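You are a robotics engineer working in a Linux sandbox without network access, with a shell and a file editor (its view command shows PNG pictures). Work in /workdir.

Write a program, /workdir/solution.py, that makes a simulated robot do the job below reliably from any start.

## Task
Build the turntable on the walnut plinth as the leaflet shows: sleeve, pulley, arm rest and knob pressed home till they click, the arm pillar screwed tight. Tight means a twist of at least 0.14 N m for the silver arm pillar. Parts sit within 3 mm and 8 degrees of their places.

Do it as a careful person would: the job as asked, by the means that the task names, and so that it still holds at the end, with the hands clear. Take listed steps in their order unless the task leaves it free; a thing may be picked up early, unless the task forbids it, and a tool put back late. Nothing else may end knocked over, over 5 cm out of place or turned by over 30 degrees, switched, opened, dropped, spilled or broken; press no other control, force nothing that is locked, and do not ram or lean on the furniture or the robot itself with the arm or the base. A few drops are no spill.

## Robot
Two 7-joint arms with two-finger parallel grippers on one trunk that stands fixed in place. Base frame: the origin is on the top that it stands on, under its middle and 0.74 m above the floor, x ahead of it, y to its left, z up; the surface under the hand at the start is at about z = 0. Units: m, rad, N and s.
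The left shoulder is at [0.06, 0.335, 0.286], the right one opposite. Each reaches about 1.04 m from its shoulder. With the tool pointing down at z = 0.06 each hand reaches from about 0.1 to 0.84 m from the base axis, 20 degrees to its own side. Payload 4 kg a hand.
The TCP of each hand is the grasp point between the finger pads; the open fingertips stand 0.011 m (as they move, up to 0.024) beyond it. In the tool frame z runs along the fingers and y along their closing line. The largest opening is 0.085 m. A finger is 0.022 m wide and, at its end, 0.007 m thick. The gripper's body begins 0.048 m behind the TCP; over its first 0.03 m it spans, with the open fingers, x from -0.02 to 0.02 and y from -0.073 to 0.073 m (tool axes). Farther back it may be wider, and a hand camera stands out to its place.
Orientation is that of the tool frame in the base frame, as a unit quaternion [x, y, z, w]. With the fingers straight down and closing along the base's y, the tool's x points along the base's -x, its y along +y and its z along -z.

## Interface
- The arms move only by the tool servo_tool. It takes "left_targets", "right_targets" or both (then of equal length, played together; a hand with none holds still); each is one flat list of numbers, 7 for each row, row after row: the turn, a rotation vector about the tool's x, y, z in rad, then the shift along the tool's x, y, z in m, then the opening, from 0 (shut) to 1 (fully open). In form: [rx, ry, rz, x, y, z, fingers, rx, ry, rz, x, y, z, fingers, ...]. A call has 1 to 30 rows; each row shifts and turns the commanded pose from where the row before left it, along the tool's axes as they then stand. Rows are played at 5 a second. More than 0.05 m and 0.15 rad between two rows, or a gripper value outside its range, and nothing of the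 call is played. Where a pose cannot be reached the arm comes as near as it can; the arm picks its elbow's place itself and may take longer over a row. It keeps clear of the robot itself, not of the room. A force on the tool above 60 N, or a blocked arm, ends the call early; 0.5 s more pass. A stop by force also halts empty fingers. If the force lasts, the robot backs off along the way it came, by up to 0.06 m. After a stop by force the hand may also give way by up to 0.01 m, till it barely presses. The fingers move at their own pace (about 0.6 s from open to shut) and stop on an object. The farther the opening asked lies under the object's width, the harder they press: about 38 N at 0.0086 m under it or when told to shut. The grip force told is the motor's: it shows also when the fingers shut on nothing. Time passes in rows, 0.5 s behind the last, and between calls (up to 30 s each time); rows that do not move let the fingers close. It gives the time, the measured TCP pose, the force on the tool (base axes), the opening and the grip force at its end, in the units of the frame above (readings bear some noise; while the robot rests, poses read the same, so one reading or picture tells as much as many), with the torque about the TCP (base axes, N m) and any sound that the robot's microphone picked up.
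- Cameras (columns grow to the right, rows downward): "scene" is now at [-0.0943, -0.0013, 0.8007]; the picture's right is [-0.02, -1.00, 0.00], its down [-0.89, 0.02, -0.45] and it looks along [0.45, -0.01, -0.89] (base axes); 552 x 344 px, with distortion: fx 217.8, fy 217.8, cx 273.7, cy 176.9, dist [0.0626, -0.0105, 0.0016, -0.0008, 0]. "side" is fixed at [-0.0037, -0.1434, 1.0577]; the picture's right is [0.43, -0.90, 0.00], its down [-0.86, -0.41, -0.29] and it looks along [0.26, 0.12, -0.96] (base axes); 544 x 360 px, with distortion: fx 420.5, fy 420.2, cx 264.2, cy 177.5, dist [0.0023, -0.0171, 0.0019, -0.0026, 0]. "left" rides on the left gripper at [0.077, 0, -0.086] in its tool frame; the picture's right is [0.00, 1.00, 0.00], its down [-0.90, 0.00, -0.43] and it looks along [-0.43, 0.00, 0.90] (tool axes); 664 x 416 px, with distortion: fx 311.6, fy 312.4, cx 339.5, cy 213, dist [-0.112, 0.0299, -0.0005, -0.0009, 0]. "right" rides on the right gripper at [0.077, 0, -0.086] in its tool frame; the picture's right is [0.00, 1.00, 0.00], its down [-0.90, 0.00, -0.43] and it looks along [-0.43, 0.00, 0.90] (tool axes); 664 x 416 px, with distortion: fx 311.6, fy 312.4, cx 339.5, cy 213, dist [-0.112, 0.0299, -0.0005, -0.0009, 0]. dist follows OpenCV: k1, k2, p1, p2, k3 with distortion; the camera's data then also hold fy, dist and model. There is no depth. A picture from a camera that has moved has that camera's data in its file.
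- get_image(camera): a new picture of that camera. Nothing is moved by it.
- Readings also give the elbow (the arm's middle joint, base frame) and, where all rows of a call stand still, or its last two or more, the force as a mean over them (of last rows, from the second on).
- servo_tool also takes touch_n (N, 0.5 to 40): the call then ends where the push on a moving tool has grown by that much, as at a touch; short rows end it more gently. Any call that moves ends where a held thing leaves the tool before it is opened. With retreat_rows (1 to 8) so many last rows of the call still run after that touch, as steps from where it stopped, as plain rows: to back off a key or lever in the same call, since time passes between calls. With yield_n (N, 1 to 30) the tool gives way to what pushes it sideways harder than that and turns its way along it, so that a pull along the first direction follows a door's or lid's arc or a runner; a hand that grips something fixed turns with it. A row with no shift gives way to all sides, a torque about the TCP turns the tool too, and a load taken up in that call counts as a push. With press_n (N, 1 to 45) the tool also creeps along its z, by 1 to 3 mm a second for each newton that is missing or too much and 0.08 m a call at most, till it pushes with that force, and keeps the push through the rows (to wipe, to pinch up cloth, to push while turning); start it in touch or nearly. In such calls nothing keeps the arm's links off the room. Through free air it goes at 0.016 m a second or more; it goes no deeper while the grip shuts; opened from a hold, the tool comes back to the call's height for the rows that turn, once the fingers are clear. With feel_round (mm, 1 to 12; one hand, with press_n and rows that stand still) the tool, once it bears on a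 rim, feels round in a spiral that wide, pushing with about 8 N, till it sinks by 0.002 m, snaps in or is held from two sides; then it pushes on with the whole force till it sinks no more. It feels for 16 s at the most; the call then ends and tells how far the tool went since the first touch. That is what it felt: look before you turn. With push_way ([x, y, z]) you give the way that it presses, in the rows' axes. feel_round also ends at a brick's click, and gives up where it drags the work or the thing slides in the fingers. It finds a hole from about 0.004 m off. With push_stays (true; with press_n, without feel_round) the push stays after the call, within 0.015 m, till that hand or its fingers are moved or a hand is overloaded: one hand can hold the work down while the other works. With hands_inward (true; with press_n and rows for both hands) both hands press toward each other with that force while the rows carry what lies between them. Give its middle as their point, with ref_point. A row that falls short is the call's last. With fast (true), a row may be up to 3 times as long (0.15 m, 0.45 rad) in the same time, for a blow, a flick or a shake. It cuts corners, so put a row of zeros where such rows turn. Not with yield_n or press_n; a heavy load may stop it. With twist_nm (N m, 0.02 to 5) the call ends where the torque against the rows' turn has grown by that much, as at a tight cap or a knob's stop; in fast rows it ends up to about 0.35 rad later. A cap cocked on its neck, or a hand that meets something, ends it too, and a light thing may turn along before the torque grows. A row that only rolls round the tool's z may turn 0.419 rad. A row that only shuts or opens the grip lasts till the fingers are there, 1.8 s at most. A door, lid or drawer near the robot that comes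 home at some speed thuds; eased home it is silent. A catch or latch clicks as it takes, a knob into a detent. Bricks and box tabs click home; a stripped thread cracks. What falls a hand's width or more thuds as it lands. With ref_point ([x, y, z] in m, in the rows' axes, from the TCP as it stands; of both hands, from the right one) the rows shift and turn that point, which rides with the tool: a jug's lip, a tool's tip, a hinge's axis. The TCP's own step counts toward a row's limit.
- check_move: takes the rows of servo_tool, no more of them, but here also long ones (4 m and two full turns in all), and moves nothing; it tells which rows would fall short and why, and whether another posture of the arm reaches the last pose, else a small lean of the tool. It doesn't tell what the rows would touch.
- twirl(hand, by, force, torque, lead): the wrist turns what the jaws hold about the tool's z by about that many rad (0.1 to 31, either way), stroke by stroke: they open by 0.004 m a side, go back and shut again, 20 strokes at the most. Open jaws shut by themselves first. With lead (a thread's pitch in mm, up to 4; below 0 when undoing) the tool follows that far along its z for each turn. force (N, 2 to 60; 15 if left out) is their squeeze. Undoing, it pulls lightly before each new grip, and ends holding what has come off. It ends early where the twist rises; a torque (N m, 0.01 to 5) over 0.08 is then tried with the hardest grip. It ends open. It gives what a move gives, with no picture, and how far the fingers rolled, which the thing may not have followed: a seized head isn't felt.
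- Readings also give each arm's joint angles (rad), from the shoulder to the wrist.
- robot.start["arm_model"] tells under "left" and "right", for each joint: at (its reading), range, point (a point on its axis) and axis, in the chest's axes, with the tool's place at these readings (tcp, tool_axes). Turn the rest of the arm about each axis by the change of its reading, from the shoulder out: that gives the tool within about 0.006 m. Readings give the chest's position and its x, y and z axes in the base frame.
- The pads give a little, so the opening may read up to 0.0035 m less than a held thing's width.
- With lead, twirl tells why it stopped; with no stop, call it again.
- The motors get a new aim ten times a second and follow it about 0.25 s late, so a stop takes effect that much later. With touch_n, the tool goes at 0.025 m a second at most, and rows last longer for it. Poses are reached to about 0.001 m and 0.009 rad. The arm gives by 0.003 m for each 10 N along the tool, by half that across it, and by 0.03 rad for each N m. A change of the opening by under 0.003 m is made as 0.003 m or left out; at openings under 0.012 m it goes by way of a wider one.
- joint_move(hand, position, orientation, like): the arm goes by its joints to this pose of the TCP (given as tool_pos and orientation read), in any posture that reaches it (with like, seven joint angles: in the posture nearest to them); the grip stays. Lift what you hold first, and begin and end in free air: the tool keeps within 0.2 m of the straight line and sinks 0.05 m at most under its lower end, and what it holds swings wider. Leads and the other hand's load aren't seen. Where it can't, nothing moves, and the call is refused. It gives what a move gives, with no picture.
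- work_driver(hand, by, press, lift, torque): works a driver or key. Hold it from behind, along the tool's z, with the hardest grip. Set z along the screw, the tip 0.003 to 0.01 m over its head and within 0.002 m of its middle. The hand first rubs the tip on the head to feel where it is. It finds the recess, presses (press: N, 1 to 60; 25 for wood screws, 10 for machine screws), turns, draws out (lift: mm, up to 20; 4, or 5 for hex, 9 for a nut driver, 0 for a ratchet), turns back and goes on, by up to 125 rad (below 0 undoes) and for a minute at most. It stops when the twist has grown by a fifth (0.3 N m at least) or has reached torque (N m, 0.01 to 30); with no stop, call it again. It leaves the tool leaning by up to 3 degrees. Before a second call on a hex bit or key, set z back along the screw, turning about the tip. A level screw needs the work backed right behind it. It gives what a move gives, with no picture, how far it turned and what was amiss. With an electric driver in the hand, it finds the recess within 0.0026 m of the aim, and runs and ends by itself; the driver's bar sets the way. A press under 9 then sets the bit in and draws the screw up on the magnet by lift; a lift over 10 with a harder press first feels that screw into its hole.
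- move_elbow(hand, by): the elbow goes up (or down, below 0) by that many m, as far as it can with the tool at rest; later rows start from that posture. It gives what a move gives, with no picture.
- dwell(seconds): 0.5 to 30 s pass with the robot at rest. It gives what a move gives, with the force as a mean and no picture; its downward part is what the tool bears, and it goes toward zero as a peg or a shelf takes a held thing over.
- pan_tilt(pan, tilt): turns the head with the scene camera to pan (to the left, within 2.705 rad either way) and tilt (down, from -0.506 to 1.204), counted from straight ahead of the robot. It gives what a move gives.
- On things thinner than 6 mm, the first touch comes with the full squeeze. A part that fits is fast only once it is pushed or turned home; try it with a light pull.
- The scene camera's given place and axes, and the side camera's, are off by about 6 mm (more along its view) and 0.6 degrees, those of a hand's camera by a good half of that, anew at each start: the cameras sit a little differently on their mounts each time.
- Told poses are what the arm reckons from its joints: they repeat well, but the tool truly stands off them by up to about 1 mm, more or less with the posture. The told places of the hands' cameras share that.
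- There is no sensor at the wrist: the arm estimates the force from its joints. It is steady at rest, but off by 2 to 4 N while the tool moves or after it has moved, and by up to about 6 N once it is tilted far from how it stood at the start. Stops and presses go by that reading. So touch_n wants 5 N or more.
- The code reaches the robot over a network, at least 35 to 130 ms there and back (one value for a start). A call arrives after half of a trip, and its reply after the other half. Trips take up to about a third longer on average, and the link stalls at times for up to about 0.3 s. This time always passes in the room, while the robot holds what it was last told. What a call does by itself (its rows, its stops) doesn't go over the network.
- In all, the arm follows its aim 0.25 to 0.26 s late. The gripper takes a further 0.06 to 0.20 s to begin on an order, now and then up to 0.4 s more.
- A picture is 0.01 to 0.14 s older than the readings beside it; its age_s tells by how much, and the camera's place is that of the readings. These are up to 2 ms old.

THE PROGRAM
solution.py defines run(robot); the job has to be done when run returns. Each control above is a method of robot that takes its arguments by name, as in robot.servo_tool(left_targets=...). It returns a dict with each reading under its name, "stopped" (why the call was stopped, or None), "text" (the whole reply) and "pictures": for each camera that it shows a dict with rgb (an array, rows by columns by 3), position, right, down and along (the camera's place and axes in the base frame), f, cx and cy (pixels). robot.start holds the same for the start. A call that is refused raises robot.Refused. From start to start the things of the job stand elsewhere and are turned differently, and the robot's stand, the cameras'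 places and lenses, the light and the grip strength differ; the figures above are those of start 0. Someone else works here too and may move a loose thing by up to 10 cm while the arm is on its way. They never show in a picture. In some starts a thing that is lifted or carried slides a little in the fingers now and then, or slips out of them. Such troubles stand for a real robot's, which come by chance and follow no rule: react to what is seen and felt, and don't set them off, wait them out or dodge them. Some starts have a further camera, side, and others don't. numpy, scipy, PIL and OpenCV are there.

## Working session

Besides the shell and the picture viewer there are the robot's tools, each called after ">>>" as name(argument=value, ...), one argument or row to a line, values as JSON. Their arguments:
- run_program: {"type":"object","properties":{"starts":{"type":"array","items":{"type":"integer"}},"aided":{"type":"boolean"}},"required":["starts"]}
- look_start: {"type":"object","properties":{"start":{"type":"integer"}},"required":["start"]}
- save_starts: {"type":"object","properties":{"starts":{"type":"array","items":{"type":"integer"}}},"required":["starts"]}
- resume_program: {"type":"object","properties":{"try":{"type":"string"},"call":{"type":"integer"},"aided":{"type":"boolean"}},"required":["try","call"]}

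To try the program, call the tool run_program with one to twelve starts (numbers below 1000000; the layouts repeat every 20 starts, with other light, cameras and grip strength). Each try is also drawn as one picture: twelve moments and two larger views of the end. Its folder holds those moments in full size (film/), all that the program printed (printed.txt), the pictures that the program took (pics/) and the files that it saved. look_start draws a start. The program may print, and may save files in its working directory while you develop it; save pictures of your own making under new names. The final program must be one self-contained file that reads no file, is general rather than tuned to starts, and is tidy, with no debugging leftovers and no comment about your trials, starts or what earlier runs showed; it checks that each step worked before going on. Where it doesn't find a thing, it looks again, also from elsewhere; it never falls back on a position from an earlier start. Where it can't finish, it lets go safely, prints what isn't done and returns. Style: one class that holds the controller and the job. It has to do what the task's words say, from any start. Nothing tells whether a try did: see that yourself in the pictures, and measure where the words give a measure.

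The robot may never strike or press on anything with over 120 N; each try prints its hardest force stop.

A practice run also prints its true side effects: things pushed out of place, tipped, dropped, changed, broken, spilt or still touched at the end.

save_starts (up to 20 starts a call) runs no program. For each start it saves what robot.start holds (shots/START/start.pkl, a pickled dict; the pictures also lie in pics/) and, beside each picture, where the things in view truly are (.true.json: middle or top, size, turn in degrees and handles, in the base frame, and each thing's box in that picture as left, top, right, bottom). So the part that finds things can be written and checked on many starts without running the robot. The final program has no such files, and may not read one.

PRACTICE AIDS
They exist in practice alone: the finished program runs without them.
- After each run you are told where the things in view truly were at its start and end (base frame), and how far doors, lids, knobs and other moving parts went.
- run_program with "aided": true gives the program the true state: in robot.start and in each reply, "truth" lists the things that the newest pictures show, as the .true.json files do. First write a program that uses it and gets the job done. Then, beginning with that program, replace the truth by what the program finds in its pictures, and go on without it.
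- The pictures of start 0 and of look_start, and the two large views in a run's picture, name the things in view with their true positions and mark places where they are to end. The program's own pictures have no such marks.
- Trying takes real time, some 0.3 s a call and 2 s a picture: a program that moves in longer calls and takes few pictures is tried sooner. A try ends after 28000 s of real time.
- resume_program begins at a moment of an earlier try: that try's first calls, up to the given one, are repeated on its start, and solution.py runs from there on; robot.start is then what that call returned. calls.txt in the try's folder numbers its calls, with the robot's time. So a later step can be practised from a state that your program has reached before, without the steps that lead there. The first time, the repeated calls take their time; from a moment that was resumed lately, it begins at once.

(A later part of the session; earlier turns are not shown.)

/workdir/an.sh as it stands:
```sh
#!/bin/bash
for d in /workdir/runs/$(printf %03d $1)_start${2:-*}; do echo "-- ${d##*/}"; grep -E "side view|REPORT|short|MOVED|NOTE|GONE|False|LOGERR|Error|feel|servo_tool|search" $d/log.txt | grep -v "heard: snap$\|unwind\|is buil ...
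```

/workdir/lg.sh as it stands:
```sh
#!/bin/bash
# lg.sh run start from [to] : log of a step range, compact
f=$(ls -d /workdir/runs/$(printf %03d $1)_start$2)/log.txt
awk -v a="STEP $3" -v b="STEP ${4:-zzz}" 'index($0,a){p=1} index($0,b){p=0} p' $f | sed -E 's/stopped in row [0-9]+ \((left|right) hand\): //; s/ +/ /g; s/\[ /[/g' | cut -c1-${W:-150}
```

```bash
cd /workdir && cat src/f_plan.py; sed -n 165,303p src/b_models.py
```

```text
    # ------------------------------------------------------------ planning a carry

    def seat(self, name):
        """The pose in which a part is home."""
        if name == "counterweight" and "tonearm" in self.fitted:
            return self.where["tonearm"] @ frame(None, STEPS[name].seat - STEPS["tonearm"].seat)
        return self.plinth @ frame(None, STEPS[name].seat)

    def margin(self, name, tools, width, play):
        """How many times over (up to three) the hand has the room that it needs, with this play round the part."""
        shut = hand_spheres(width)
        spheres = np.vstack([hand_spheres(width + play), shut[shut[:, 2] == shut[:, 2].max()]])
        needed = 0.001 + 0.06 * (fingertip(width) - spheres[:, 2])
        gaps = clearance(self.obstacles([name]), carry_all(tools, spheres[:, :3]), spheres[:, 3], 3 * needed)
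        return (gaps / needed).min(1)

    def grips(self, name, pose, ways=None):
        """For each hand, hold and spin about its axis: the tool's pose at a part, and how well the hand fits there."""
        ways = ways or holds(name)
        spins = np.array([pose @ frame(turn(spin * EZ)) for spin in ways.spins])
        tools = (spins[None] @ ways.tools[:, None]).reshape(-1, 4, 4)
        widths, merit = np.repeat(ways.widths, len(spins)), np.full((2, len(tools)), -np.inf)
        floor = self.ground(carry(pose, PARTS[name].edges[:, :3])).min()
        for width in np.unique(widths):
            spheres = hand_spheres(width)
            able = np.nonzero((widths == width) & (tools[:, 2, 2] < -0.3) & (np.abs(tools[:, 2, 1]) < 0.45))[0]
            heights = tools[able, 2, :3] @ spheres[:, :3].T + tools[able, 2, 3:] - spheres[:, 3]
            able = able[heights.min(1) > floor + 0.001]
            if not len(able):
                continue
            fit = np.full(len(tools), -np.inf)
            tight = self.margin(name, tools[able], width, 0.004)
            able, tight = able[tight > 0.4], tight[tight > 0.4]
            if not len(able):
                continue
            fit[able] = (0.3 * self.margin(name, tools[able], width, 0.011).clip(-2, 2) - 0.8 / tight - 3 * (tight < 1)
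                         - 2 * np.abs(tools[able, 2, 1]) - 0.7 * np.arccos(-tools[able, 2, 2].clip(-1, 1)))
            for k, hand in enumerate(HANDS):
                gap, room = self.room_for(hand, tools[able], spheres[spheres[:, 3] > 0.006], self.obstacles([name]), False)
                room = np.minimum(room, self.postures(hand, frame(None, 0.06 * EZ) @ tools[able])[1])
                merit[k, able] = np.where((gap > 0.012) & (room > 0.06),
                                          fit[able] - 0.15 / room.clip(0.06, 0.4) - 0.02 / gap.clip(0.012, 1), -np.inf)
        shape = (len(ways.tools), len(spins))
        return SimpleNamespace(ways=ways, pose=pose, tools=tools.reshape(*shape, 4, 4), merit=merit.reshape(2, *shape))

    def takings(self, name, pose):
        """The grips on a part as it lies; one that is alike at both ends counts either way up."""
        part = PARTS[name]
        return [self.grips(name, p) for p in [pose, pose @ frame(turn(np.pi * EX), 2 * part.middle)][:1 + part.reversible]]

    def carries(self, starts, end, count=1, straight=False):
        """The best ways to carry a part from the grips at one pose to those at another.

        straight: the tool's z has to run along the part's axis."""
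        ways, plans = end.ways, []
        for start, (k, hand) in product(starts, enumerate(HANDS)):
            able = np.nonzero(np.isfinite(start.merit[k].max(1) + end.merit[k].max(1))
                              & (np.abs(ways.leans) < (0.01 if straight else 4)))[0]
            if not len(able):
                continue
            wrists = [self.postures(hand, g.tools[able].reshape(-1, 4, 4))[0][:, 6].reshape(len(able), -1) for g in (start, end)]
            merit = (ways.merits[able, None, None] + start.merit[k, able, :, None] + end.merit[k, able, None, :]
                     - 0.04 * np.abs(wrists[0][:, :, None] - wrists[1][:, None, :])
                     - 0.4 * (hand in self.parked) - 0.4 * (hand not in self.calibrated))
            for _ in range(count):
                h, i, j = np.unravel_index(merit.argmax(), merit.shape)
                if np.isfinite(merit[h, i, j]):
                    pick, drop = start.tools[able[h], i], end.tools[able[h], j]
                    plans.append(SimpleNamespace(hand=hand, merit=merit[h, i, j], width=ways.widths[able[h]], start=start.pose,
                                                 pick=pick, drop=drop, end=drop @ inverse(pick) @ start.pose))
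                    alike = np.abs(ways.leans[able] - ways.leans[able[h]]) < 0.2
                    near = [np.cos(ways.spins - ways.spins[n]) > 0.8 for n in (i, j)]
                    merit -= 0.4 * alike[:, None, None] * (1.0 * near[0][:, None] + near[1])
                    merit[h, i, j] = -np.inf
        return sorted(plans, key=lambda plan: -plan.merit)

    def free_spots(self, name, count):
        """Flat places with room all round, where a part may be put down for a new grip."""
        feet = self.feet()[::3, ::3].reshape(-1, 3)
        around = (PARTS[name].radius + 0.012) * np.array([heading(k * np.pi / 4) for k in range(8)])
        feet = feet[(np.ptp(self.ground(feet[:, None] + around), axis=1) == 0) & (feet[:, 0] > 0.12)]
        standing = [s for s in self.obstacles([name]) + MAST if not (s.half[:2] > 0.09).all()]
        gaps = np.min([distance(standing, feet + z * EZ) - 0.5 * z for z in (0.008, 0.03, 0.07)], 0) - PARTS[name].radius
        gaps = np.minimum(gaps, np.where(feet[:, 2] < 0.03, distance(placed(DECK.solids, self.plinth), feet + 0.03 * EZ), 1) - 0.04)
        reach = [np.abs(np.linalg.norm((feet - self.arms[hand].shoulder)[:, :2], axis=1) - 0.47) for hand in HANDS]
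        merit = np.minimum(gaps, 0.05) - 0.05 * np.max(reach, 0) - 0.2 * np.min(reach, 0)
        spots = []
        while len(spots) < count:
            spots.append(feet[merit.argmax()])
            merit[np.linalg.norm(feet - spots[-1], axis=1) < 0.1] = -np.inf
        return spots

    def stops(self, name, spots):
        """Poses in which a part may be put down: for each spot, each way that it rests and each heading."""
        part = PARTS[name]
        for spot, tilt in product(spots, part.tilts[1:] if name == "hub" else part.tilts):
            for yaw in np.arange(8 if 0 < tilt < np.pi or part.keyed else 1) * np.pi / 4:
                rotation = turn(yaw * EZ) @ turn(tilt * EY)
                pose = frame(rotation, spot - rotation @ part.middle)
                yield shifted(pose, (spot[2] - lowest(part, pose)) * EZ)

    def detours(self, name, starts, goal, straight):
        """Ways to put a part down elsewhere or otherwise, from where it is best carried on to its goal."""
        merits, spots, stops = goal.ways.merits, self.free_spots(name, 9), []
        taking = np.max([start.merit.max(2) for start in starts], 0) + merits
        fitting = np.where(np.abs(goal.ways.leans) < (0.01 if straight else 4), goal.merit.max(2), -np.inf)
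        for batch in (spots[:2], spots[2:5], spots[5:]):
            stops += [self.grips(name, pose) for pose in self.stops(name, batch)]
            holding = np.array([stop.merit.max(2) for stop in stops])
            onward = (holding + merits + fitting).max((1, 2))
            for _ in range(2):
                further = (holding + onward[:, None, None]).max(0)
                onward = np.maximum(onward, (holding + merits + further).max((1, 2)) - 3)
            total = (holding + taking).max((1, 2)) + onward
            if total.max() > -12:
                break
        plans = []
        for k in np.argsort(-total)[:4]:
            for plan in self.carries(starts, stops[k], 2) if np.isfinite(total[k]) else ():
                plan.merit += onward[k]
                plans.append(plan)
        return sorted(plans, key=lambda plan: -plan.merit)

    def drops(self, hand, ends):
        """The tool's poses that bring the held part, as it sits in the fingers, to one of the ends; the best first."""
        load, options = self.load[hand], []
        ways = hold_set([(inverse(load.pose), load.width, 0, 0)], PARTS[load.name].spins)
        for end in ends:
            grips = self.grips(load.name, end, ways)
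            merit = grips.merit[HANDS.index(hand), 0] - 0.1 * self.effort(hand, grips.tools[0])
            options += [option for option in zip(merit, grips.tools[0]) if np.isfinite(option[0])]
        return [tool for _, tool in sorted(options, key=lambda option: -option[0])]


def tool_turn(azimuth, lean=0.0):
    """Fingers down; the camera looks toward the azimuth, and leaning brings it down."""
    return turn(azimuth * EZ) @ turn(-lean * EY) @ np.diag([-1.0, 1.0, -1.0])


def fingertip(opening):
    """How far the fingertips stand beyond the TCP."""
    return np.sqrt(0.0575 ** 2 - (opening / 2 - 0.0055) ** 2) - 0.033


def finger_solids(opening):
    """The fingers as they hide things from the hand's camera, in the tool's frame."""
    gap, tip = opening / 2 / MM, fingertip(opening) / MM
    return [block((-w, w), (s * (gap + a), s * (gap + b)), (tip - c, tip - d)) for s in (-1, 1)
            for w, a, b, c, d in ((12, -0.3, 9, 38, -1), (13, 6, 15, 40, 5), (21, -8, 36, 90, 38))]


def hand_spheres(opening):
    """Spheres (x, y, z, radius) in the tool's frame that stand for the gripper and its camera."""
    gap, tip = opening / 2 / MM, fingertip(opening) / MM
    outer = (63 + 0.24 * gap - 9, -65 - 0.65 * gap)
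    knuckle = (gap + 19, tip - 48)
    balls = []
    for s in (-1, 1):
        balls += [(x, s * (gap + y), tip, 0) for x in np.linspace(-11, 11, 5) for y in (0, 7.5)]
        balls += [(x, s * (gap + y), tip - z, 0) for x in (-11, 11) for y in (0, 7.5) for z in (5, 11, 20, 32)]
        balls += [(x, s * (gap + 8), tip - z, 5) for x in (-4, 4) for z in (11, 20, 29)]
        balls += [(x, s * (gap + 8), tip - 44, 8) for x in (-8, 8)]
        balls += [(x, s * (knuckle[0] + (outer[0] - knuckle[0]) * k), knuckle[1] + (outer[1] - knuckle[1]) * k, 12)
                  for x in (-8, 8) for k in (0, 0.33, 0.67, 1)]
        balls += [(0, s * 18, -72, 24), (60, s * 26, -152, 26)]
    balls += [(0, 0, -105, 42), (0, 0, -135, 42), (0, 0, -170, 42), (0, 0, -215, 44), (0, 0, -262, 48),
              (0, 0, -310, 56), (-38, 0, -99, 21), (-38, 0, -112, 21), (83, 0, -101, 21), (55, 0, -115, 13)]
    return np.array(balls, float) * MM


def hold_set(found, spins):
    """Holds (the tool's pose in the part's frame, width, lean, merit), each to be tried at these spins."""
    return SimpleNamespace(**dict(zip(("tools", "widths", "leans", "merits"), map(np.array, zip(*found)))), spins=spins)


def tips_at(point, azimuth, lean, width):
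    """The tool's pose with the middle between its fingertips at a point."""
    rotation = tool_turn(azimuth, lean)
    return frame(rotation, point - fingertip(width) * rotation[:, 2])


def side_holds(name, section):
    """The ways to take a part across one of its round sections."""
    part = PARTS[name]
    width, low, high = np.array(section) * MM
    middle, half = (low + high) / 2, (high - low) / 2
    if name == "platter":
        ways = product((0, np.pi), np.radians([0, 10, -10]), (0.0065, 0.008), (0.001, 0.0025))
    elif name == "tonearm":
        ways = product((0, np.pi), np.radians([0, 15, -15]), (0,), (0.004, 0.008))
    else:
        leans = np.radians([0, 15, 30, 38, 45, 52, 60, 70, 80, 90])
        ways = [(0, lean, ahead * np.sign(lean), middle + z * np.sign(np.cos(lean)))
                for lean in np.unique(np.r_[leans, -leans, np.pi - leans, leans[1:] - np.pi].round(6))
                for ahead in ((0,) if abs(np.sin(lean)) < 0.3 else (-0.002, 0.001, 0.0035, 0.0055))
                for z in np.arange(-half - 0.002, half - 0.003, max(0.002, half / 3))]
    spheres = hand_spheres(width + 0.002)
    for azimuth, lean, ahead, z in ways:
        tool = tips_at(np.array([ahead, 0, z]), azimuth, lean, width)
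        across, _, along = carry(inverse(tool), np.linspace(low, high, 41)[:, None] * EZ).T
        inset = np.minimum(0.011 - np.abs(across), fingertip(width) - along)
        contact = 2 * half * np.mean((inset > 0.001) & (along > fingertip(width) - 0.035))
        gap = (distance(part.solids, carry(tool, spheres[:, :3])) - spheres[:, 3]).min()
        if contact > 0.0045 and inset.max() > 0.0025 and gap > 0.0004:
            yield tool, width, lean, -0.008 / min(contact, 0.014) - 0.005 / min(inset.max(), 0.008) - (section != part.grip)


def end_holds(name):
    """The ways to take a short part that lies on its side by its two ends."""
    length = PARTS[name].sections[0][2] * MM
    for side, aside, ahead in product((1, -1), (0, 0.004, -0.004, 0.007, -0.007), (-0.0025, 0, 0.003, 0.0055)):
        tool = frame(np.c_[side * EY, side * EZ, EX], (ahead - fingertip(length), aside, length / 2))
        yield tool, length, np.pi / 2, -2.4 - 60 * abs(aside) - 200 * max(0, 0.003 - ahead)


@lru_cache(None)
def holds(name):
    """The ways to take a part."""
    part = PARTS[name]
    found = [hold for section in (part.sections if name in ("sleeve", "weight") else [part.grip])
             for hold in side_holds(name, section)]
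    return hold_set(found + (list(end_holds(name)) if name in ("pulley", "knob") else []), part.spins)


def top_holds(height, width, spins, leans=(0, 0.2, -0.2)):
    """Poses from above with the fingertips at a height on a part's axis: to take a fork or, shut, to press.

    Fingers that lean press with their lower edge."""
    return hold_set([(tips_at(height * EZ, azimuth, lean, width) @ frame(None, 0.0105 * np.sign(lean) * (width == 0) * -EX),
                      width, lean, -5 * abs(lean)) for azimuth, lean in product((0, np.pi), leans)], spins)


def body_spheres(thing):
    """Points on a thing's edges, as spheres without size."""
    points = np.vstack([solid_edges(s)[::3, :3] for s in thing.solids])
    return np.c_[points, np.zeros(len(points))][::1 + len(points) // 150]


def clearance(solids, points, radii, most=0.03):
    """For each set of spheres, their gaps to the nearest solid, counted up to `most`."""
    gaps = np.zeros(points.shape[:2]) + most
    reach = (radii + most)[:, None]
    low, high = points.min(0) - reach, points.max(0) + reach
    for solid in solids:
        middle, extent = solid.pose[:3, 3], np.abs(solid.pose[:3, :3]) @ solid.half
        near = np.nonzero(((middle + extent > low) & (middle - extent < high)).all(1))[0]
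        if len(near):
            rows, columns = np.nonzero(points[:, near, 2] < middle[2] + extent[2] + reach[near, 0])
            columns = near[columns]
            close = (np.abs(points[rows, columns] - middle) < extent + reach[columns]).all(1)
            rows, columns = rows[close], columns[close]
            gaps[rows, columns] = np.minimum(gaps[rows, columns], distance([solid], points[rows, columns]) - radii[columns])
    return gaps


def carry_all(poses, points):
    return points @ poses[:, :3, :3].transpose(0, 2, 1) + poses[:, None, :3, 3]


def between(start, end, share):
    spin = turn_vector(start[:3, :3].T @ end[:3, :3])
    return frame(start[:3, :3] @ turn(spin * share), start[:3, 3] + (end[:3, 3] - start[:3, 3]) * share)


def apart(one, two):
    """The distance and the angle between two poses."""
    return np.linalg.norm(one[:3, 3] - two[:3, 3]), np.linalg.norm(turn_vector(one[:3, :3].T @ two[:3, :3]))


class Setback(Exception):
    """Something did not go as planned; the step is begun again from a fresh look."""
```

```bash
cd /workdir && W=130 ./an.sh 24 | cut -c1-150 | grep -v "finds no way with the adapter" | head -70; grep -E "drift|plinth|unwind" runs/024_start64/log.txt | sed -E 's/ +/ /g' | cut -c1-90 | head -30
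```

```text
-- 024_start49
[v29] there hub False 0.22 err[-0.9 0.1 -0.2] tilt0/0
[v29] there pulley False 0.18 err[-0.8 0.2 -0.2] tilt90/90
[v29] inspect rest 0.17 GONE
[v31] inspect rest 0.05 GONE
[v33] there hub False 0.12 err[-0.9 0.1 -0.2] tilt0/0
[v35] there weight False 0.04 err[-0.7 -0.1 0. ] tilt0/0
[v35] there rest False 0.08 err[-0.8 0.3 0.2] tilt74/74
[v38] side view True
[v52] there counterweight False 0.17 err[-0.7 -0.1 0. ] tilt0/0
[v52] there pillar False -0.07 err[-0.8 0.2 -0.2] tilt0/0
[v55] side view True
[v55] servo_tool l [35.4 63. 62.8] F [-0.6, 3.5, -0.5] w 0.036 the left tool went since the first touch: [0.0, -0.0003, 0.0001] | 
[v69] side view True
[v86] there weight False 0.1 err[-0.7 -0.1 0. ] tilt0/0
[v96] there weight False -0.11 err[-0.7 -0.1 0. ] tilt0/0
[v98] side view False
[v98] servo_tool l [8.3 26.9 90.1] F [-2.0, 2.4, 0.3] w 0.0379 the left tool went since the first touch: [-0.0011, 0.0015, -0.0236
-- 024_start50
-- 024_start52
-- 024_start53
-- 024_start54
-- 024_start55
[v26] there sleeve False 0.24 err[-0.3 -0. 0.3] tilt6/6
[v35] there weight False 0.15 err[0.1 -0.1 0. ] tilt0/0
[v45] NOTE servo_tool stopped in (right hand): the held thing left the tool
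[v45] REPORT Setback: the hub slipped out of the fingers.
[v47] search ['hub']
-- 024_start56
[v26] short right hand would fall short: (row 1: joint 6 at its end (1 is at the shoulder); short by 0.052 m and 0.0 rad; another 
[v26] short right hand would fall short: (row 1: joint 6 at its end (1 is at the shoulder); short by 0.052 m and 0.0 rad; ano
[v26] short right hand would fall short: (row 1: joint 6 at its end (1 is at the shoulder); short by 0.052 m and 0.0 rad; another 
[v26] short right hand would fall short: (row 1: joint 6 at its end (1 is at the shoulder); short by 0.052 m
[v26] short right hand would fall short: (row 1: joint 6 at its end (1 is at the shoulder); short by 0.052 m and 0.0 rad; another 
[v26] short right hand would fall short: (row 1: joint 6 at its end (1 is at the shoulder); short by 0.091 m
[v26] REPORT Setback: the right hand finds no way with the pulley.
[v26] short right hand would fall short: (row 1: joint 6 at its end (1 is at the shoulder); short by 0.051 m and 0.017 rad; anothe
[v26] short right hand would fall short: (row 1: joint 6 at its end (1 is at the shoulder); short by 0.051 m and 0.017 rad; anothe
[v26] short right hand would fall short: (row 1: joint 6 at its end (1 is at the shoulder); short by 0.051 m and 0.017 rad; anothe
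[v29] side view False
[v34] NOTE servo_tool stopped in (right hand): the held thing left the tool
[v34] REPORT Setback: the sleeve slipped out of the fingers.
[v36] search ['sleeve']
[v49] side view True
[v62] there weight False 0.15 err[-0.2 -0.7 0. ] tilt0/0
[v69] NOTE servo_tool heard: snap | stopped in (right hand): touch
[v75] side view True
[v84] there counterweight False 0.24 err[0.9 -0. 0. ] tilt0/0
[v91] MOVED tonearm [0. 0. 2.] 2
[v91] MOVED tonearm [0. 0. -2.] 0
[v104] side view True
-- 024_start57
[v30] inspect pulley 0.3 GONE
[v34] there adapter False 0.17 err[0.5 -0.8 0. ] tilt0/0
[v34] there weight False 0.22 err[-0.5 0.2 0. ] tilt0/0
[v34] inspect pulley 0.12 GONE
[v36] there idler False 0.24 err[-0.4 -0.2 0. ] tilt0/0
[v36] there adapter False 0.25 err[0.5 -0.8 0. ] tilt0/0
[v39] side view True
[v40] MOVED knob [18. -34. 0.] 0
[v42] there knob False -0.08 err[-17.8 34.5 0. ] tilt0/0
[v42] there knob False -0.03 err[-20. 32.5 0. ] tilt0/0
[v42] there tonearm False -0.19 err[0.5 -0.5 -1.7] tilt1/0
[v42] there pillar False 0.02 err[-0.3 -0.2 -0.2] tilt0/0
[v42] search ['knob']
[v50] there idler False 0.17 err[-0.4 -0.2 0. ] tilt0/0
[v50] there adapter False 0.19 err[0.5 -0.8 0. ] tilt0/0
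[v52] servo_tool r [8.1 26.8 40.8] F [0.9, -0.7, -0.6] w 0.0511 the right tool went since the first touch: [-0.0001, -0.0004, -0.0
[v55] there rest False 0.14 err[-0.8 0.1 -0.3] tilt90/90
[v60] there rest False -0.08 err[-0.8 0.1 -0.3] tilt90/90
[9 19s v1] unwind True [ 2.65 -0.41 1.83 1.78 0.06 1.16 1.3 ] [ 0.49 0.19 -0.01 1.75 -0.36
[130 332s v36] drift [ 0.4 -1.7 -0.3] 0.52
[144 357s v37] drift [ 0.7 -0.6 0.6] 0.67
[165 394s v41] drift [ 0.6 -3. -0.2] 0.92
[179 414s v42] drift [ 0.2 -2.2 -0.1] 0.69
[193 432s v43] drift [ 0.3 -2.7 -0. ] 0.69
[211 461s v47] drift [ 0.6 -2.4 -0.2] 0.68
[220 473s v48] drift [ 0.8 -2.8 0. ] 0.77
[238 502s v52] drift [ 0.4 -2.6 -0.1] 0.86
[250 520s v53] drift [ 0.5 -2.8 -0.4] 0.81
[266 545s v57] drift [ 0.3 -2.7 0.2] 0.82
[276 698s v58] drift [ 1.2 -2.5 -0.3] 0.82
[292 725s v62] drift [ 0.4 -2.6 0.5] 0.63
[296 739s v63] drift [-0.5 -0.4 -0.5] 0.72
[311 766s v64] drift [ 1.1 -2.3 -0.1] 0.71
[361 879s v73] drift [ 0.7 -1.1 -0.2] 0.74
[388 924s v75] drift [ 1. -0.7 0.3] 0.79
[407 959s v80] plinth [ 0.57 -2.8 0. ] plinth [-0.11 0.3 42. ] z[ 9. 75.] tilt0 yaw-90.0
[448 1034s v89] drift [ 0.5 -0.1 -0.1] 0.69
[452 1046s v90] drift [-0.9 2.7 0.6] 0.76
[467 1076s v91] drift [ 1.1 -0.3 0.1] 0.66
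[483 1098s v95] drift [0. 0.4 0.4] 0.6
[492 1110s v96] drift [0.6 0.4 0.5] 0.78
[508 1142s v100] drift [0.3 0.1 1. ] 0.75
[517 1154s v101] drift [-0.1 -0. 1.3] 0.57
[539 1196s v105] drift [0.6 3.2 1.6] 0.7
[542 1202s v106] drift [0.8 0.3 0.5] 0.7
[547 1209s v107] drift [0.7 2.7 1.4] 0.65
[550 1214s v108] drift [0.8 0.5 0.1] 0.65
[559 1228s v110] plinth [-0.02 1.92 0. ] plinth [-0.09 -1.62 42. ] z[ 9. 75.] tilt0 yaw-90
```

```bash
cd /workdir && cat show.py; python3 show.py 24/64 adapter:104 adapter:105 adapter:106 adapter:107 adapter:108 adapter:121; ./lg.sh 24 56 pulley sleeve | cut -c1-200 | head -50
```

```text
# show.py RUN START part:id ... (centre on truth of part; 'h' = in hand)
from off import *
import sys
ims=[]; r=None
for a in sys.argv[1:]:
    if '/' in a: r=tuple(map(int,a.split('/'))); d=pickle.load(open(rundir(r)+'/dump.pkl','rb')); b,_=load(r,only=lambda i,s:False); continue
    n,ids=a.split(':')
    for i in map(int,ids.split(',')):
        v=SimpleNamespace(**d['shots'][i]); c=carry(v.tool,(0,0,0.025)) if n=='h' else np.array(v.truth[n]['centre'])
        far=np.linalg.norm(b.camera(v)[:3,3]-c); w=(0.045 if n in('h','rest','hub') else 0.12 if n in ('tonearm','platter') else 0.028)*312/far
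        im=overlay(b,v,[],150/w,c,w,text=f"{r[1]}:{i} {v.tag[:14]}"); ims.append(cv2.resize(im,(300,300)))
cv2.imwrite('v/a.png',grid(ims,min(5,len(ims))))
[78 108s v23] == STEP pulley
[86 124s v25] inspect pulley 0.79 err[-0.4 -1.1 -0.2] tilt90/90
[88 129s v25] plan pulley 3 r6.8/38>-52 [0. -0. 27.] 32
[89 129s v26] there pulley True 1.13 
[94 136s v26] gripped r [157.6 -287.7 7.8] F [0.9, 1.5, 1.3] w 0.0161 
[96 138s v26] short right hand would fall short: row 1, 2, 3, 4, 5, 13, 14, 15, 16, 17, 18, 19, 20 (row 1: joint 6 at its end (1 is at the shoulder); 
[96 138s v26] unwind False [2.16 -1.44 1.92 0.74 0.72 1.89 -0.78] [2.16 -1.44 1.92 0.74 0.72 1.89 -0.78]
[97 138s v26] short right hand would fall short: row 1, 2, 3, 4, 5, 6, 12, 13, 14, 15, 16, 17, 18, 19, 20 (row 1: joint 6 at its end (1 is at the shou
[97 138s v26] unwind False [2.16 -1.44 1.92 0.74 0.72 1.89 -0.78] [2.16 -1.44 1.92 0.74 0.72 1.89 -0.78]
[98 138s v26] short right hand would fall short: row 1, 2, 3, 4, 5, 13, 14, 15, 16, 17, 18, 19, 20 (row 1: joint 6 at its end (1 is at the shoulder); 
[98 138s v26] unwind False [2.16 -1.44 1.92 0.74 0.72 1.89 -0.78] [2.16 -1.44 1.92 0.74 0.72 1.89 -0.78]
[99 138s v26] short right hand would fall short: row 1, 2, 3, 4, 5, 6, 7, 8, 9, 10, 11, 12, 13, 14, 15, 16, 17, 18, 19, 20 (row 1: joint 6 at its end 
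[99 138s v26] unwind False [2.16 -1.44 1.92 0.74 0.72 1.89 -0.78] [2.16 -1.44 1.92 0.74 0.72 1.89 -0.78]
[100 138s v26] short right hand would fall short: row 1, 2, 3, 4, 14, 15, 16, 17, 18, 19, 20, 21 (row 1: joint 6 at its end (1 is at the shoulder); sh
[100 138s v26] unwind False [2.16 -1.44 1.92 0.74 0.72 1.89 -0.78] [2.16 -1.44 1.92 0.74 0.72 1.89 -0.78]
[101 138s v26] short right hand would fall short: row 1, 2, 3, 4, 5, 6, 7, 8, 9, 10, 11, 12, 13, 14, 15, 16, 17, 18, 19, 20 (row 1: joint 6 at its end
[101 138s v26] unwind False [2.16 -1.44 1.92 0.74 0.72 1.89 -0.78] [2.16 -1.44 1.92 0.74 0.72 1.89 -0.78]
[101 138s v26] REPORT Setback: the right hand finds no way with the pulley.
[103 142s v26] short right hand would fall short: row 1, 2 (row 1: joint 6 at its end (1 is at the shoulder); short by 0.051 m and 0.017 rad; another 
[103 142s v26] unwind False [2.17 -1.37 1.9 0.72 0.69 1.96 -0.8 ] [2.17 -1.37 1.9 0.72 0.69 1.96 -0.8 ]
[104 142s v26] short right hand would fall short: row 1, 2 (row 1: joint 6 at its end (1 is at the shoulder); short by 0.051 m and 0.017 rad; another 
[104 142s v26] unwind False [2.17 -1.37 1.9 0.72 0.69 1.96 -0.8 ] [2.17 -1.37 1.9 0.72 0.69 1.96 -0.8 ]
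[105 142s v26] short right hand would fall short: row 1, 2, 3 (row 1: joint 6 at its end (1 is at the shoulder); short by 0.051 m and 0.017 rad; anoth
[105 142s v26] unwind False [2.17 -1.37 1.9 0.72 0.69 1.96 -0.8 ] [2.17 -1.37 1.9 0.72 0.69 1.96 -0.8 ]
[109 150s v27] unwind False [2.31 -0.89 1.61 1.85 0.68 1.47 -1.15] [2.29 -0.83 1.56 1.77 0.61 1.56 -1.11]
[112 155s v28] plinth [-0.35 0.04 0. ] plinth [-0.12 0.14 42. ] z[9. 75.] tilt0 yaw-90.0
[115 162s v29] drift [0.1 0.1 -0. ] 0.82
[115 162s v29] side view False
[115 162s v29] inhand [1. 0.5 0.2] [-0.2 -0.5 -0.2] 0.59 err[-0.5 0.2 1.8] tilt0/1
[118 168s v29] lower20.8/6 r [51.2 84.9 54.3] F [-0.6, -1.4, 2.7] w 0.0151 touch
[119 169s v29] lower8.3/8 r [51. 85.2 54.3] F [-1.1, -0.8, 2.7] w 0.0151 touch
[120 171s v29] lower8.3/8 r [51.1 85.1 54.3] F [-0.9, -0.7, 2.3] w 0.0151 touch
[121 172s v29] lower8.3/10 r [50.9 84.9 54.3] F [-1.1, -0.6, 2.2] w 0.0151 touch
[122 174s v29] lower8.3/12 r [51.2 85. 54.3] F [-0.7, -1.5, 1.9] w 0.0151 touch
[126 180s v29] pressed 18 maxF 17.3 
[130 185s v29] plan pulley 6 r1.1/0>-0 [0. 0. 34.7] 0
[131 185s v30] drift [0.1 -0.4 0.2] 0.65
[135 191s v30] lower19.5/6 r [51.1 83.5 97.3] F [-1.2, 0.9, 2.5] w 0.0 touch
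[136 192s v30] lower7.8/8 r [51.3 83.6 97.3] F [-1.7, 1.2, 2.6] w 0.0 touch
[136 192s v30] proud pulley 0.8
[139 196s v30] NOTE servo_tool heard: snap
[140 197s v30] pressed 50 maxF 28.9 heard: snap
[144 202s v31] drift [0.4 -0.5 0.3] 0.83
[144 202s v31] there pulley True 1.14 
[144 202s v31] verify pulley [50.9 84.4 50.9] err[0.1 0.2 -0.6] tilt0/0
[144 202s v31] == DONE pulley pulley [50.83 84.18 62. ] z[51. 72.] tilt0 yaw-11.0
```

View /workdir/v/a.png

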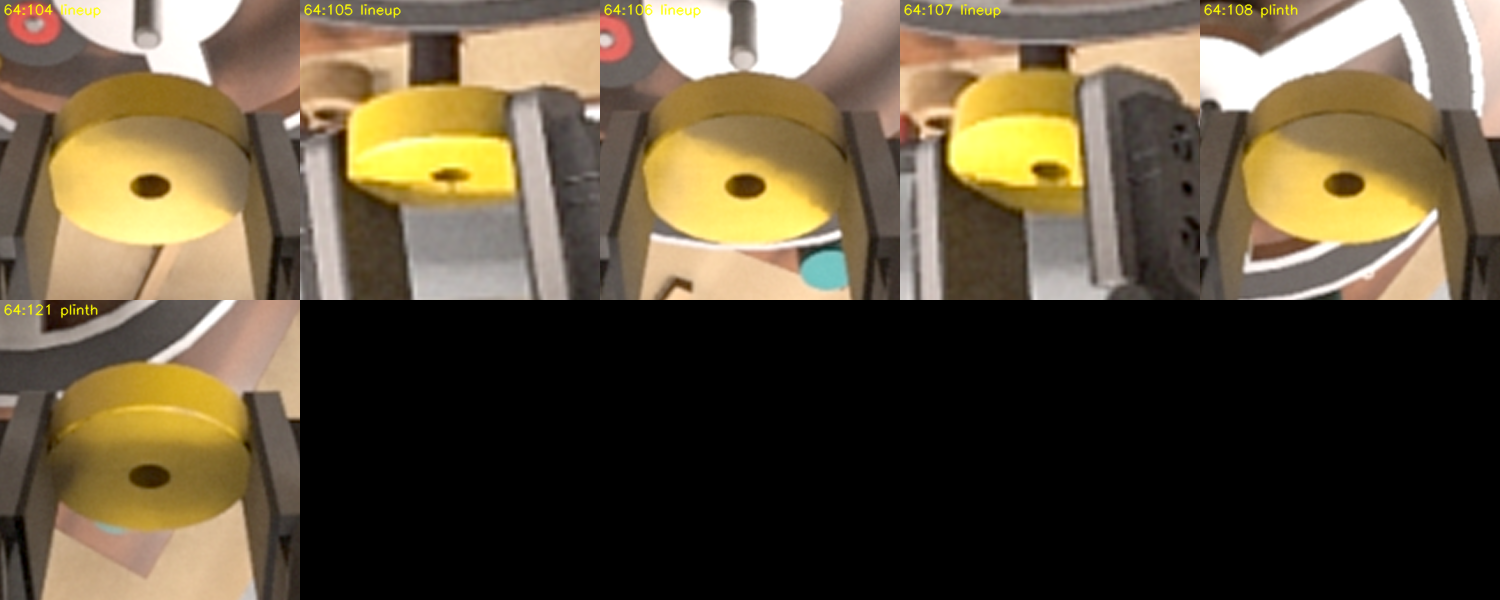

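```bash
cd /workdir && W=170 ./lg.sh 24 64 rest platter | tail -32; echo; W=170 ./lg.sh 24 55 rest counterweight | grep -v "lower"
```

```text
[311 766s v64] == STEP rest
[324 794s v68] there weight False -0.19 err[2.3 0.8 0. ] tilt0/0
[324 794s v68] inspect rest 0.42 err[-0.1 -0.7 -0.3] tilt90/90
[324 794s v68] plan rest 0 None None None
[329 823s v68] plan rest 8 r9.7/10>10 [1.4 0. 20.7] 32
[330 823s v69] there rest True 0.87 
[335 830s v69] gripped r [50.1 -385.4 16.7] F [0.9, 0.5, 0.2] w 0.0155 
[339 840s v69] lower33.2/5 r [-231.4 120.5 13.1] F [0.9, -0.5, 0.8] w 0.0155 touch
[340 841s v69] lower9.5/7 r [-231.4 120.8 13.1] F [0.6, -0.2, -0.3] w 0.0155 touch
[342 844s v69] put r [-210.7 100.4 83.4] F [0.0, 1.6, -0.2] w 0.0265 
[348 852s v71] there counterweight False -0.09 err[0.2 -0.5 -0.1] tilt40/37
[348 852s v71] inspect rest 0.62 err[-1.4 1.9 -0.3] tilt90/90
[350 863s v71] plan rest 6 r6.0/38>52 [-2.8 -0. 24.8] 32
[351 863s v72] there rest True 1.0 
[357 871s v72] gripped r [-236.2 127.3 7.8] F [1.8, -0.7, 4.7] w 0.0155 
[361 879s v73] drift [0.7 -1.1 -0.2] 0.74
[361 879s v73] inhand [-0.3 0.8 0. ] [-2. -0. -1.] 0.49 err[2.1 -0.3 -0.2] tilt1/1
[365 884s v73] lower12.4/6 r [-30. -113.3 51.4] F [-1.0, 2.3, 0.6] w 0.0155 touch
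[366 885s v73] lower9.2/8 r [-30.2 -113.3 51.4] F [-0.9, 2.1, 0.0] w 0.0155 touch
[367 891s v73] servo_tool r [-26.6 -115.8 40.6] F [-1.3, 2.2, 0.9] w 0.0155 the right tool went since the first touch: [0.0026, -0.0023, -0.0112] | it sank and bears agai
[368 892s v73] lower-1.6/8 r [-26.6 -115.6 41.4] F [-0.8, 2.2, -1.3] w 0.0155 
[372 902s v73] plan rest 6 r1.1/1>-0 [-0. 0. 46.6] 34
[373 902s v74] there rest True 1.09 
[377 908s v74] gripped r [-28.1 -112.5 41.4] F [0.1, 0.3, 1.0] w 0.0189 
[382 916s v74] NOTE servo_tool heard: snap
[383 918s v74] pressed 20 maxF 17.2 heard: snap
[388 924s v75] drift [1. -0.7 0.3] 0.79
[388 924s v75] there rest True 1.15 
[388 924s v75] verify rest [-30. -111.9 40.6] err[-0.4 2.6 1.5] tilt0/0
[388 924s v75] == DONE rest rest [-29.6 -114.49 70. ] z[39. 101.] tilt0 yaw80.0

[389 821s v73] == STEP rest
[401 838s v77] inspect rest 0.5 err[-0.4 0.1 -0.2] tilt90/90
[403 852s v77] unwind False [1.26 1.26 0.08 0.58 0.38 0.74 -0.92] [1.26 1.26 0.08 0.58 0.38 0.74 -0.92]
[405 853s v77] unwind False [1.26 1.27 0.07 0.58 0.38 0.74 -0.91] [1.26 1.27 0.07 0.58 0.38 0.74 -0.91]
[407 854s v77] plan rest 3 l5.8/38>52 [2.4 0. 28.8] 32
[408 854s v78] there rest True 0.81 
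[413 860s v78] gripped l [127.6 -422.1 16.7] F [0.7, 0.7, 1.2] w 0.016 
[418 870s v79] drift [0.9 -1. -0.1] 0.7
[418 870s v79] inhand [-0. -0.3 -0. ] [0.2 -0.1 0.1] 0.53 err[0.6 -0.7 0.2] tilt0/1
[426 885s v79] plan rest 6 l1.1/0>-0 [-0. 0. 46.6] 34
[427 885s v80] there rest True 0.97 
[430 890s v80] gripped l [-28.5 -112.5 42.5] F [0.7, -0.6, 2.0] w 0.0191 
[436 899s v80] NOTE servo_tool heard: snap
[437 900s v80] pressed 20 maxF 14.8 heard: snap
[442 906s v81] drift [0.6 -0.3 -0.3] 0.72
[442 906s v81] there rest True 1.1 
[442 906s v81] verify rest [-29.8 -111.6 41.2] err[-0.7 0.6 2.1] tilt0/0
[442 906s v81] == DONE rest rest [-29.1 -112.2 70. ] z[39. 101.] tilt0 yaw79.0
[442 906s v81] == STEP platter
[448 916s v83] inspect platter 0.94 err[-0.1 0. 4.8] tilt1/0
[454 936s v83] plan platter 6 r4.2/1>-0 [-6.5 -0. 18.7] 68
[455 936s v84] there platter True 1.1 
[460 944s v84] gripped r [-9.7 300. 17.7] F [1.4, -1.3, 2.2] w 0.0507 
[464 948s v85] drift [0.5 -0.9 0.5] 0.77
[464 948s v85] inhand [-0.6 -0.2 0. ] [-0.5 0.6 0. ] 0.56 err[-0.1 -0.5 4.8] tilt1/1
[471 960s v86] drift [0.5 -0.4 0.1] 0.76
[471 960s v86] there platter True 1.53 
[471 960s v86] verify platter [8.3 26.3 80.1] err[-0.9 0.6 4.3] tilt0/0
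[471 960s v86] == DONE platter platter [9.2 25.72 85. ] z[80. 90.] tilt0 yaw-90.0
[471 960s v86] == STEP tonearm
[477 969s v88] inspect tonearm 0.71 err[0.2 -0.1 -0.7] tilt1/0
[479 971s v88] plan tonearm 6 r2.4/1>-0 [-56. -0. 16.2] 40
[480 971s v89] there tonearm True 0.67 
[485 978s v89] gripped r [59.1 -195.2 20.9] F [2.8, -0.4, 2.2] w 0.0242 
[489 981s v90] drift [0.2 -0.1 1. ] 0.62
[489 981s v90] inhand [-0.5 0.5 -0.3] [-0.1 -0.8 0.1] 0.42 err[0.2 -0.4 0.3] tilt1/0
[498 993s v91] drift [0.4 0.2 0.2] 0.65
[504 1000s v93] inspect tonearm 0.67 err[-0.2 -0.2 -1.2] tilt1/1
[504 1000s v93] verify tonearm [58. -112. 85.5] err[-0.9 0.3 -1.8] tilt0/1
[504 1000s v93] == DONE tonearm tonearm [2.9 -112.27 99. ] z[84. 113.] tilt1 yaw-90.0
```

```bash
cd /workdir && sed -n 1,108p src/b_models.py
```

```text
# ---------------------------------------------------------------- the kit (mm)

BOARD_TOP, PLINTH_TOP = 9, 51
# Places on the plinth, from the middle of its footprint: x away from the robot, y to the left.
BEARING, IDLER_STUD, MOTOR = (8, 27), (35, 63), (50.9, 84.2)
REST_HOLE, ARM_STUD, KNOB_SHAFT = (-30, -112), (58, -112), (-80, 120)

DECK = model([block((-105, 105), (-145, 145), (25, PLINTH_TOP))],
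             [ring(16.2, PLINTH_TOP, *BEARING), ring(8.2, PLINTH_TOP, *REST_HOLE)])
PLINTH = model(DECK.solids + [cylinder(13.8, 51, 62, *IDLER_STUD), cylinder(5.2, 62, 75, *IDLER_STUD),
                              cylinder(4.3, 51, 63, *MOTOR), cylinder(7, 51, 63, *ARM_STUD),
                              cylinder(5.9, 51, 64, *KNOB_SHAFT)],
               [ring(16.2, PLINTH_TOP, *BEARING), ring(8.2, PLINTH_TOP, *REST_HOLE)])
# The project board with its collars, the tonearm's cradle and the platter's battens, about the plinth.
BOARD = model([block((-152, 128), (-420, 420), (0, BOARD_TOP)),
               cylinder(32, 9, 26, -110.5, -255), cylinder(26, 9, 33, 88, -320), cylinder(24, 9, 24, -110, -385),
               cylinder(20, 9, 21, 58, -195), block((-52, -42), (-207, -183), (9, 32)),
               block((-67, -57), (215, 385), (9, 17)), block((33, 43), (215, 385), (9, 17))])
LEAFLET_LEAN = np.radians(30)
LEAFLET = model([block((-2, 0), (-210, 210), (4, 305), turn(LEAFLET_LEAN * EY))])
LEAFLET_STAND = [block((0, 193), (-210, 210), (0, 5)), block((45, 110), (-170, 170), (0, 80)),
                 block((110, 193), (-210, 210), (0, 190))]
# The crumpled shirt at the board's end: its heap, and its outline on the table.
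SHIRT = [cylinder(178, 0, 35, -2, -8), block((-97, 48), (30, 80), (0, 25)), cylinder(100, 0, 35, 58, -50),
         cylinder(155, 35, 70, 0, -12), cylinder(125, 70, 128, 13, -10)]
SHIRT_HEM = [(-117, 19), (-107, 74), (-55, 94), (5, 97), (47, 76), (75, 34), (98, -6), (98, -61), (75, -99),
             (10, -108), (-35, -88), (-75, -36)]
# What stands round the table, about the plinth.
SURROUNDINGS = [block((430, 900), (-900, 900), (0, 450)), block((-200, 450), (-1100, -770), (0, 600)),
                block((-200, 450), (800, 1100), (0, 600)), block((-90, 160), (430, 685), (0, 110))]


def turned_part(material, sections, marks=(), extra=(), grip=0, tilts=(0, 90), reversible=False):
    """A part made of coaxial cylinders (diameter, low, high), with z up as it is to be fitted.

    grip: the section that the jaws take; tilts: how it comes to rest on a flat top, in degrees."""
    part = model([cylinder(*s) for s in sections] + list(extra), marks, material=material, sections=sections,
                 grip=sections[grip], tilts=np.radians(tilts), reversible=reversible, keyed=bool(extra),
                 spins=np.arange(24) * np.pi / 12)
    part.coloured = part.solids
    part.middle = np.mean(max(sections, key=lambda s: s[0] ** 2 * (s[2] - s[1]))[1:]) * MM * EZ
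    part.radius = np.linalg.norm(part.edges[:, :3] - part.middle, axis=1).max()
    return part


def platter_model():
    spokes = [turn(k * 2 * np.pi / 3 * EZ) for k in range(3)]
    rim = [block((68, 89.5), (-11.5, 11.5), (0, 9), turn(k * np.pi / 12 * EZ)) for k in range(24)]
    edges = [ring(d, 9.3, count=72) for d in (179.8, 174.2, 144.6, 136)] + [ring(7.2, 9), ring(52, 9)]
    edges += [stroke(r @ (27, y, 9), r @ (66, y, 9)) for r in spokes for y in (-8, 8)]
    solids = [cylinder(52, 0, 9)] + [block((24, 70), (-8, 8), (0, 9), r) for r in spokes] + rim
    return SimpleNamespace(solids=solids, edges=np.vstack(edges), material="dark", coloured=rim, grip=(52, 0, 9),
                           middle=0.0045 * EZ, radius=0.09, reversible=False, keyed=True, tilts=np.zeros(1),
                           spins=np.arange(3) * 2 * np.pi / 3)


def tonearm_model():
    dark = [cylinder(23.6, 0, 19), block((-152, -120), (-8.7, 8.7), (11, 15.3)), block((-149.5, -130), (-7, 7), (1.3, 11)),
            block((11, 40), (-6.6, 6.6), (3, 7))]
    return model(dark + [rod(7, (-11, 0, 12), (-120, 0, 12)), cylinder(5.6, 7, 23.5, 29.2)], material="dark", coloured=dark,
                 grip=(23.6, 0, 19), middle=np.array([-0.056, 0, 0.012]), radius=0.097, reversible=False, keyed=True,
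                 tilts=np.zeros(1), spins=np.zeros(1))


PARTS = {
    "pulley": turned_part("brass", [(15.6, 0, 21)], [ring(5.3, 0), ring(5.3, 21)], reversible=True),
    "sleeve": turned_part("brass", [(15.2, 0, 16), (27.2, 16, 27)], [ring(9.6, 27)], grip=1, tilts=(0, 70, 90, 180)),
    "hub": turned_part("cream", [(8, 0, 22), (52, 22, 40), (6.8, 40, 73.5)], grip=1, tilts=(0, 44, 124)),
    "idler": turned_part("rubber", [(35, 0, 12)], [ring(d, z) for d in (6, 16) for z in (0, 12)], reversible=True),
    "pillar": turned_part("steel", [(25.7, 0, 13), (20, 13, 34.5), (5.7, 34.5, 47.5)], grip=1, tilts=(0, 98)),
    "knob": turned_part("teal", [(23, 0, 18)], [ring(6.5, 0)], tilts=(0, 90, 180)),
    "rest": turned_part("dark", [(7.6, 0, 11.6), (15.5, 11.6, 51)], grip=1, tilts=(90,),
                        extra=[placed([block((-4, 4), (-1.3, 1.3), (0, 10.6))], frame(turn(-0.16 * s * EX), (0, 0.0062 * s, 0.051)))[0]
                               for s in (-1, 1)]),
    "counterweight": turned_part("brass", [(25.4, 0, 12)], [ring(5.8, 0), ring(5.8, 12)], reversible=True),
    "adapter": turned_part("yellow", [(37.7, 0, 10)], [ring(7, 0), ring(7, 10)], reversible=True),
    "weight": turned_part("dark", [(41.5, 0, 15.6), (21.6, 15.6, 28)], [ring(7.5, 0)], tilts=(0, 90, 130, 180)),
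    "platter": platter_model(),
    "tonearm": tonearm_model(),
}


def fitting(name, place, seat, entry, fastening=None, on=None):
    """Where a part goes: the heights of its foot when it is home and when it meets its pin or hole."""
    return name, SimpleNamespace(seat=np.array([*place, seat]) * MM, depth=(entry - seat) * MM, fastening=fastening, on=on)


# In the leaflet's order.
STEPS = dict([fitting("pulley", MOTOR, 51, 63, "click"), fitting("sleeve", BEARING, 35, 51, "click"),
              fitting("hub", BEARING, 40, 62, on="sleeve"), fitting("idler", IDLER_STUD, 62, 75),
              fitting("pillar", ARM_STUD, 51, 63, "thread"), fitting("knob", KNOB_SHAFT, 51, 64, "click"),
              fitting("rest", REST_HOLE, 39.4, 51, "click"), fitting("platter", BEARING, 80, 113.5, on="hub"),
              fitting("tonearm", ARM_STUD, 85.5, 98.5, on="pillar"),
              fitting("counterweight", (ARM_STUD[0] + 29.2, ARM_STUD[1]), 92.5, 109, on="tonearm"),
              fitting("adapter", BEARING, 89.6, 113.5, on="platter"), fitting("weight", BEARING, 99.8, 113.5, on="adapter")])

THREAD_PITCH, THREAD_LENGTH = 1.25, 0.005
# The wrist's reading of a twist is rough, so both lie well over the 0.14 N m that count as tight.
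SNUG_TWIST, FULL_TWIST = 0.2, 0.3

# The order of the search: the plainest parts come first, as they hide the others or look like them.
STAGES = (("adapter", "knob", "hub", "idler", "platter"), ("weight", "tonearm"), ("sleeve", "counterweight", "pulley"),
          ("rest", "pillar"))
GRID = 0.004
SMALL_PARTS = tuple(name for name, part in PARTS.items() if hasattr(part, "sections"))
```

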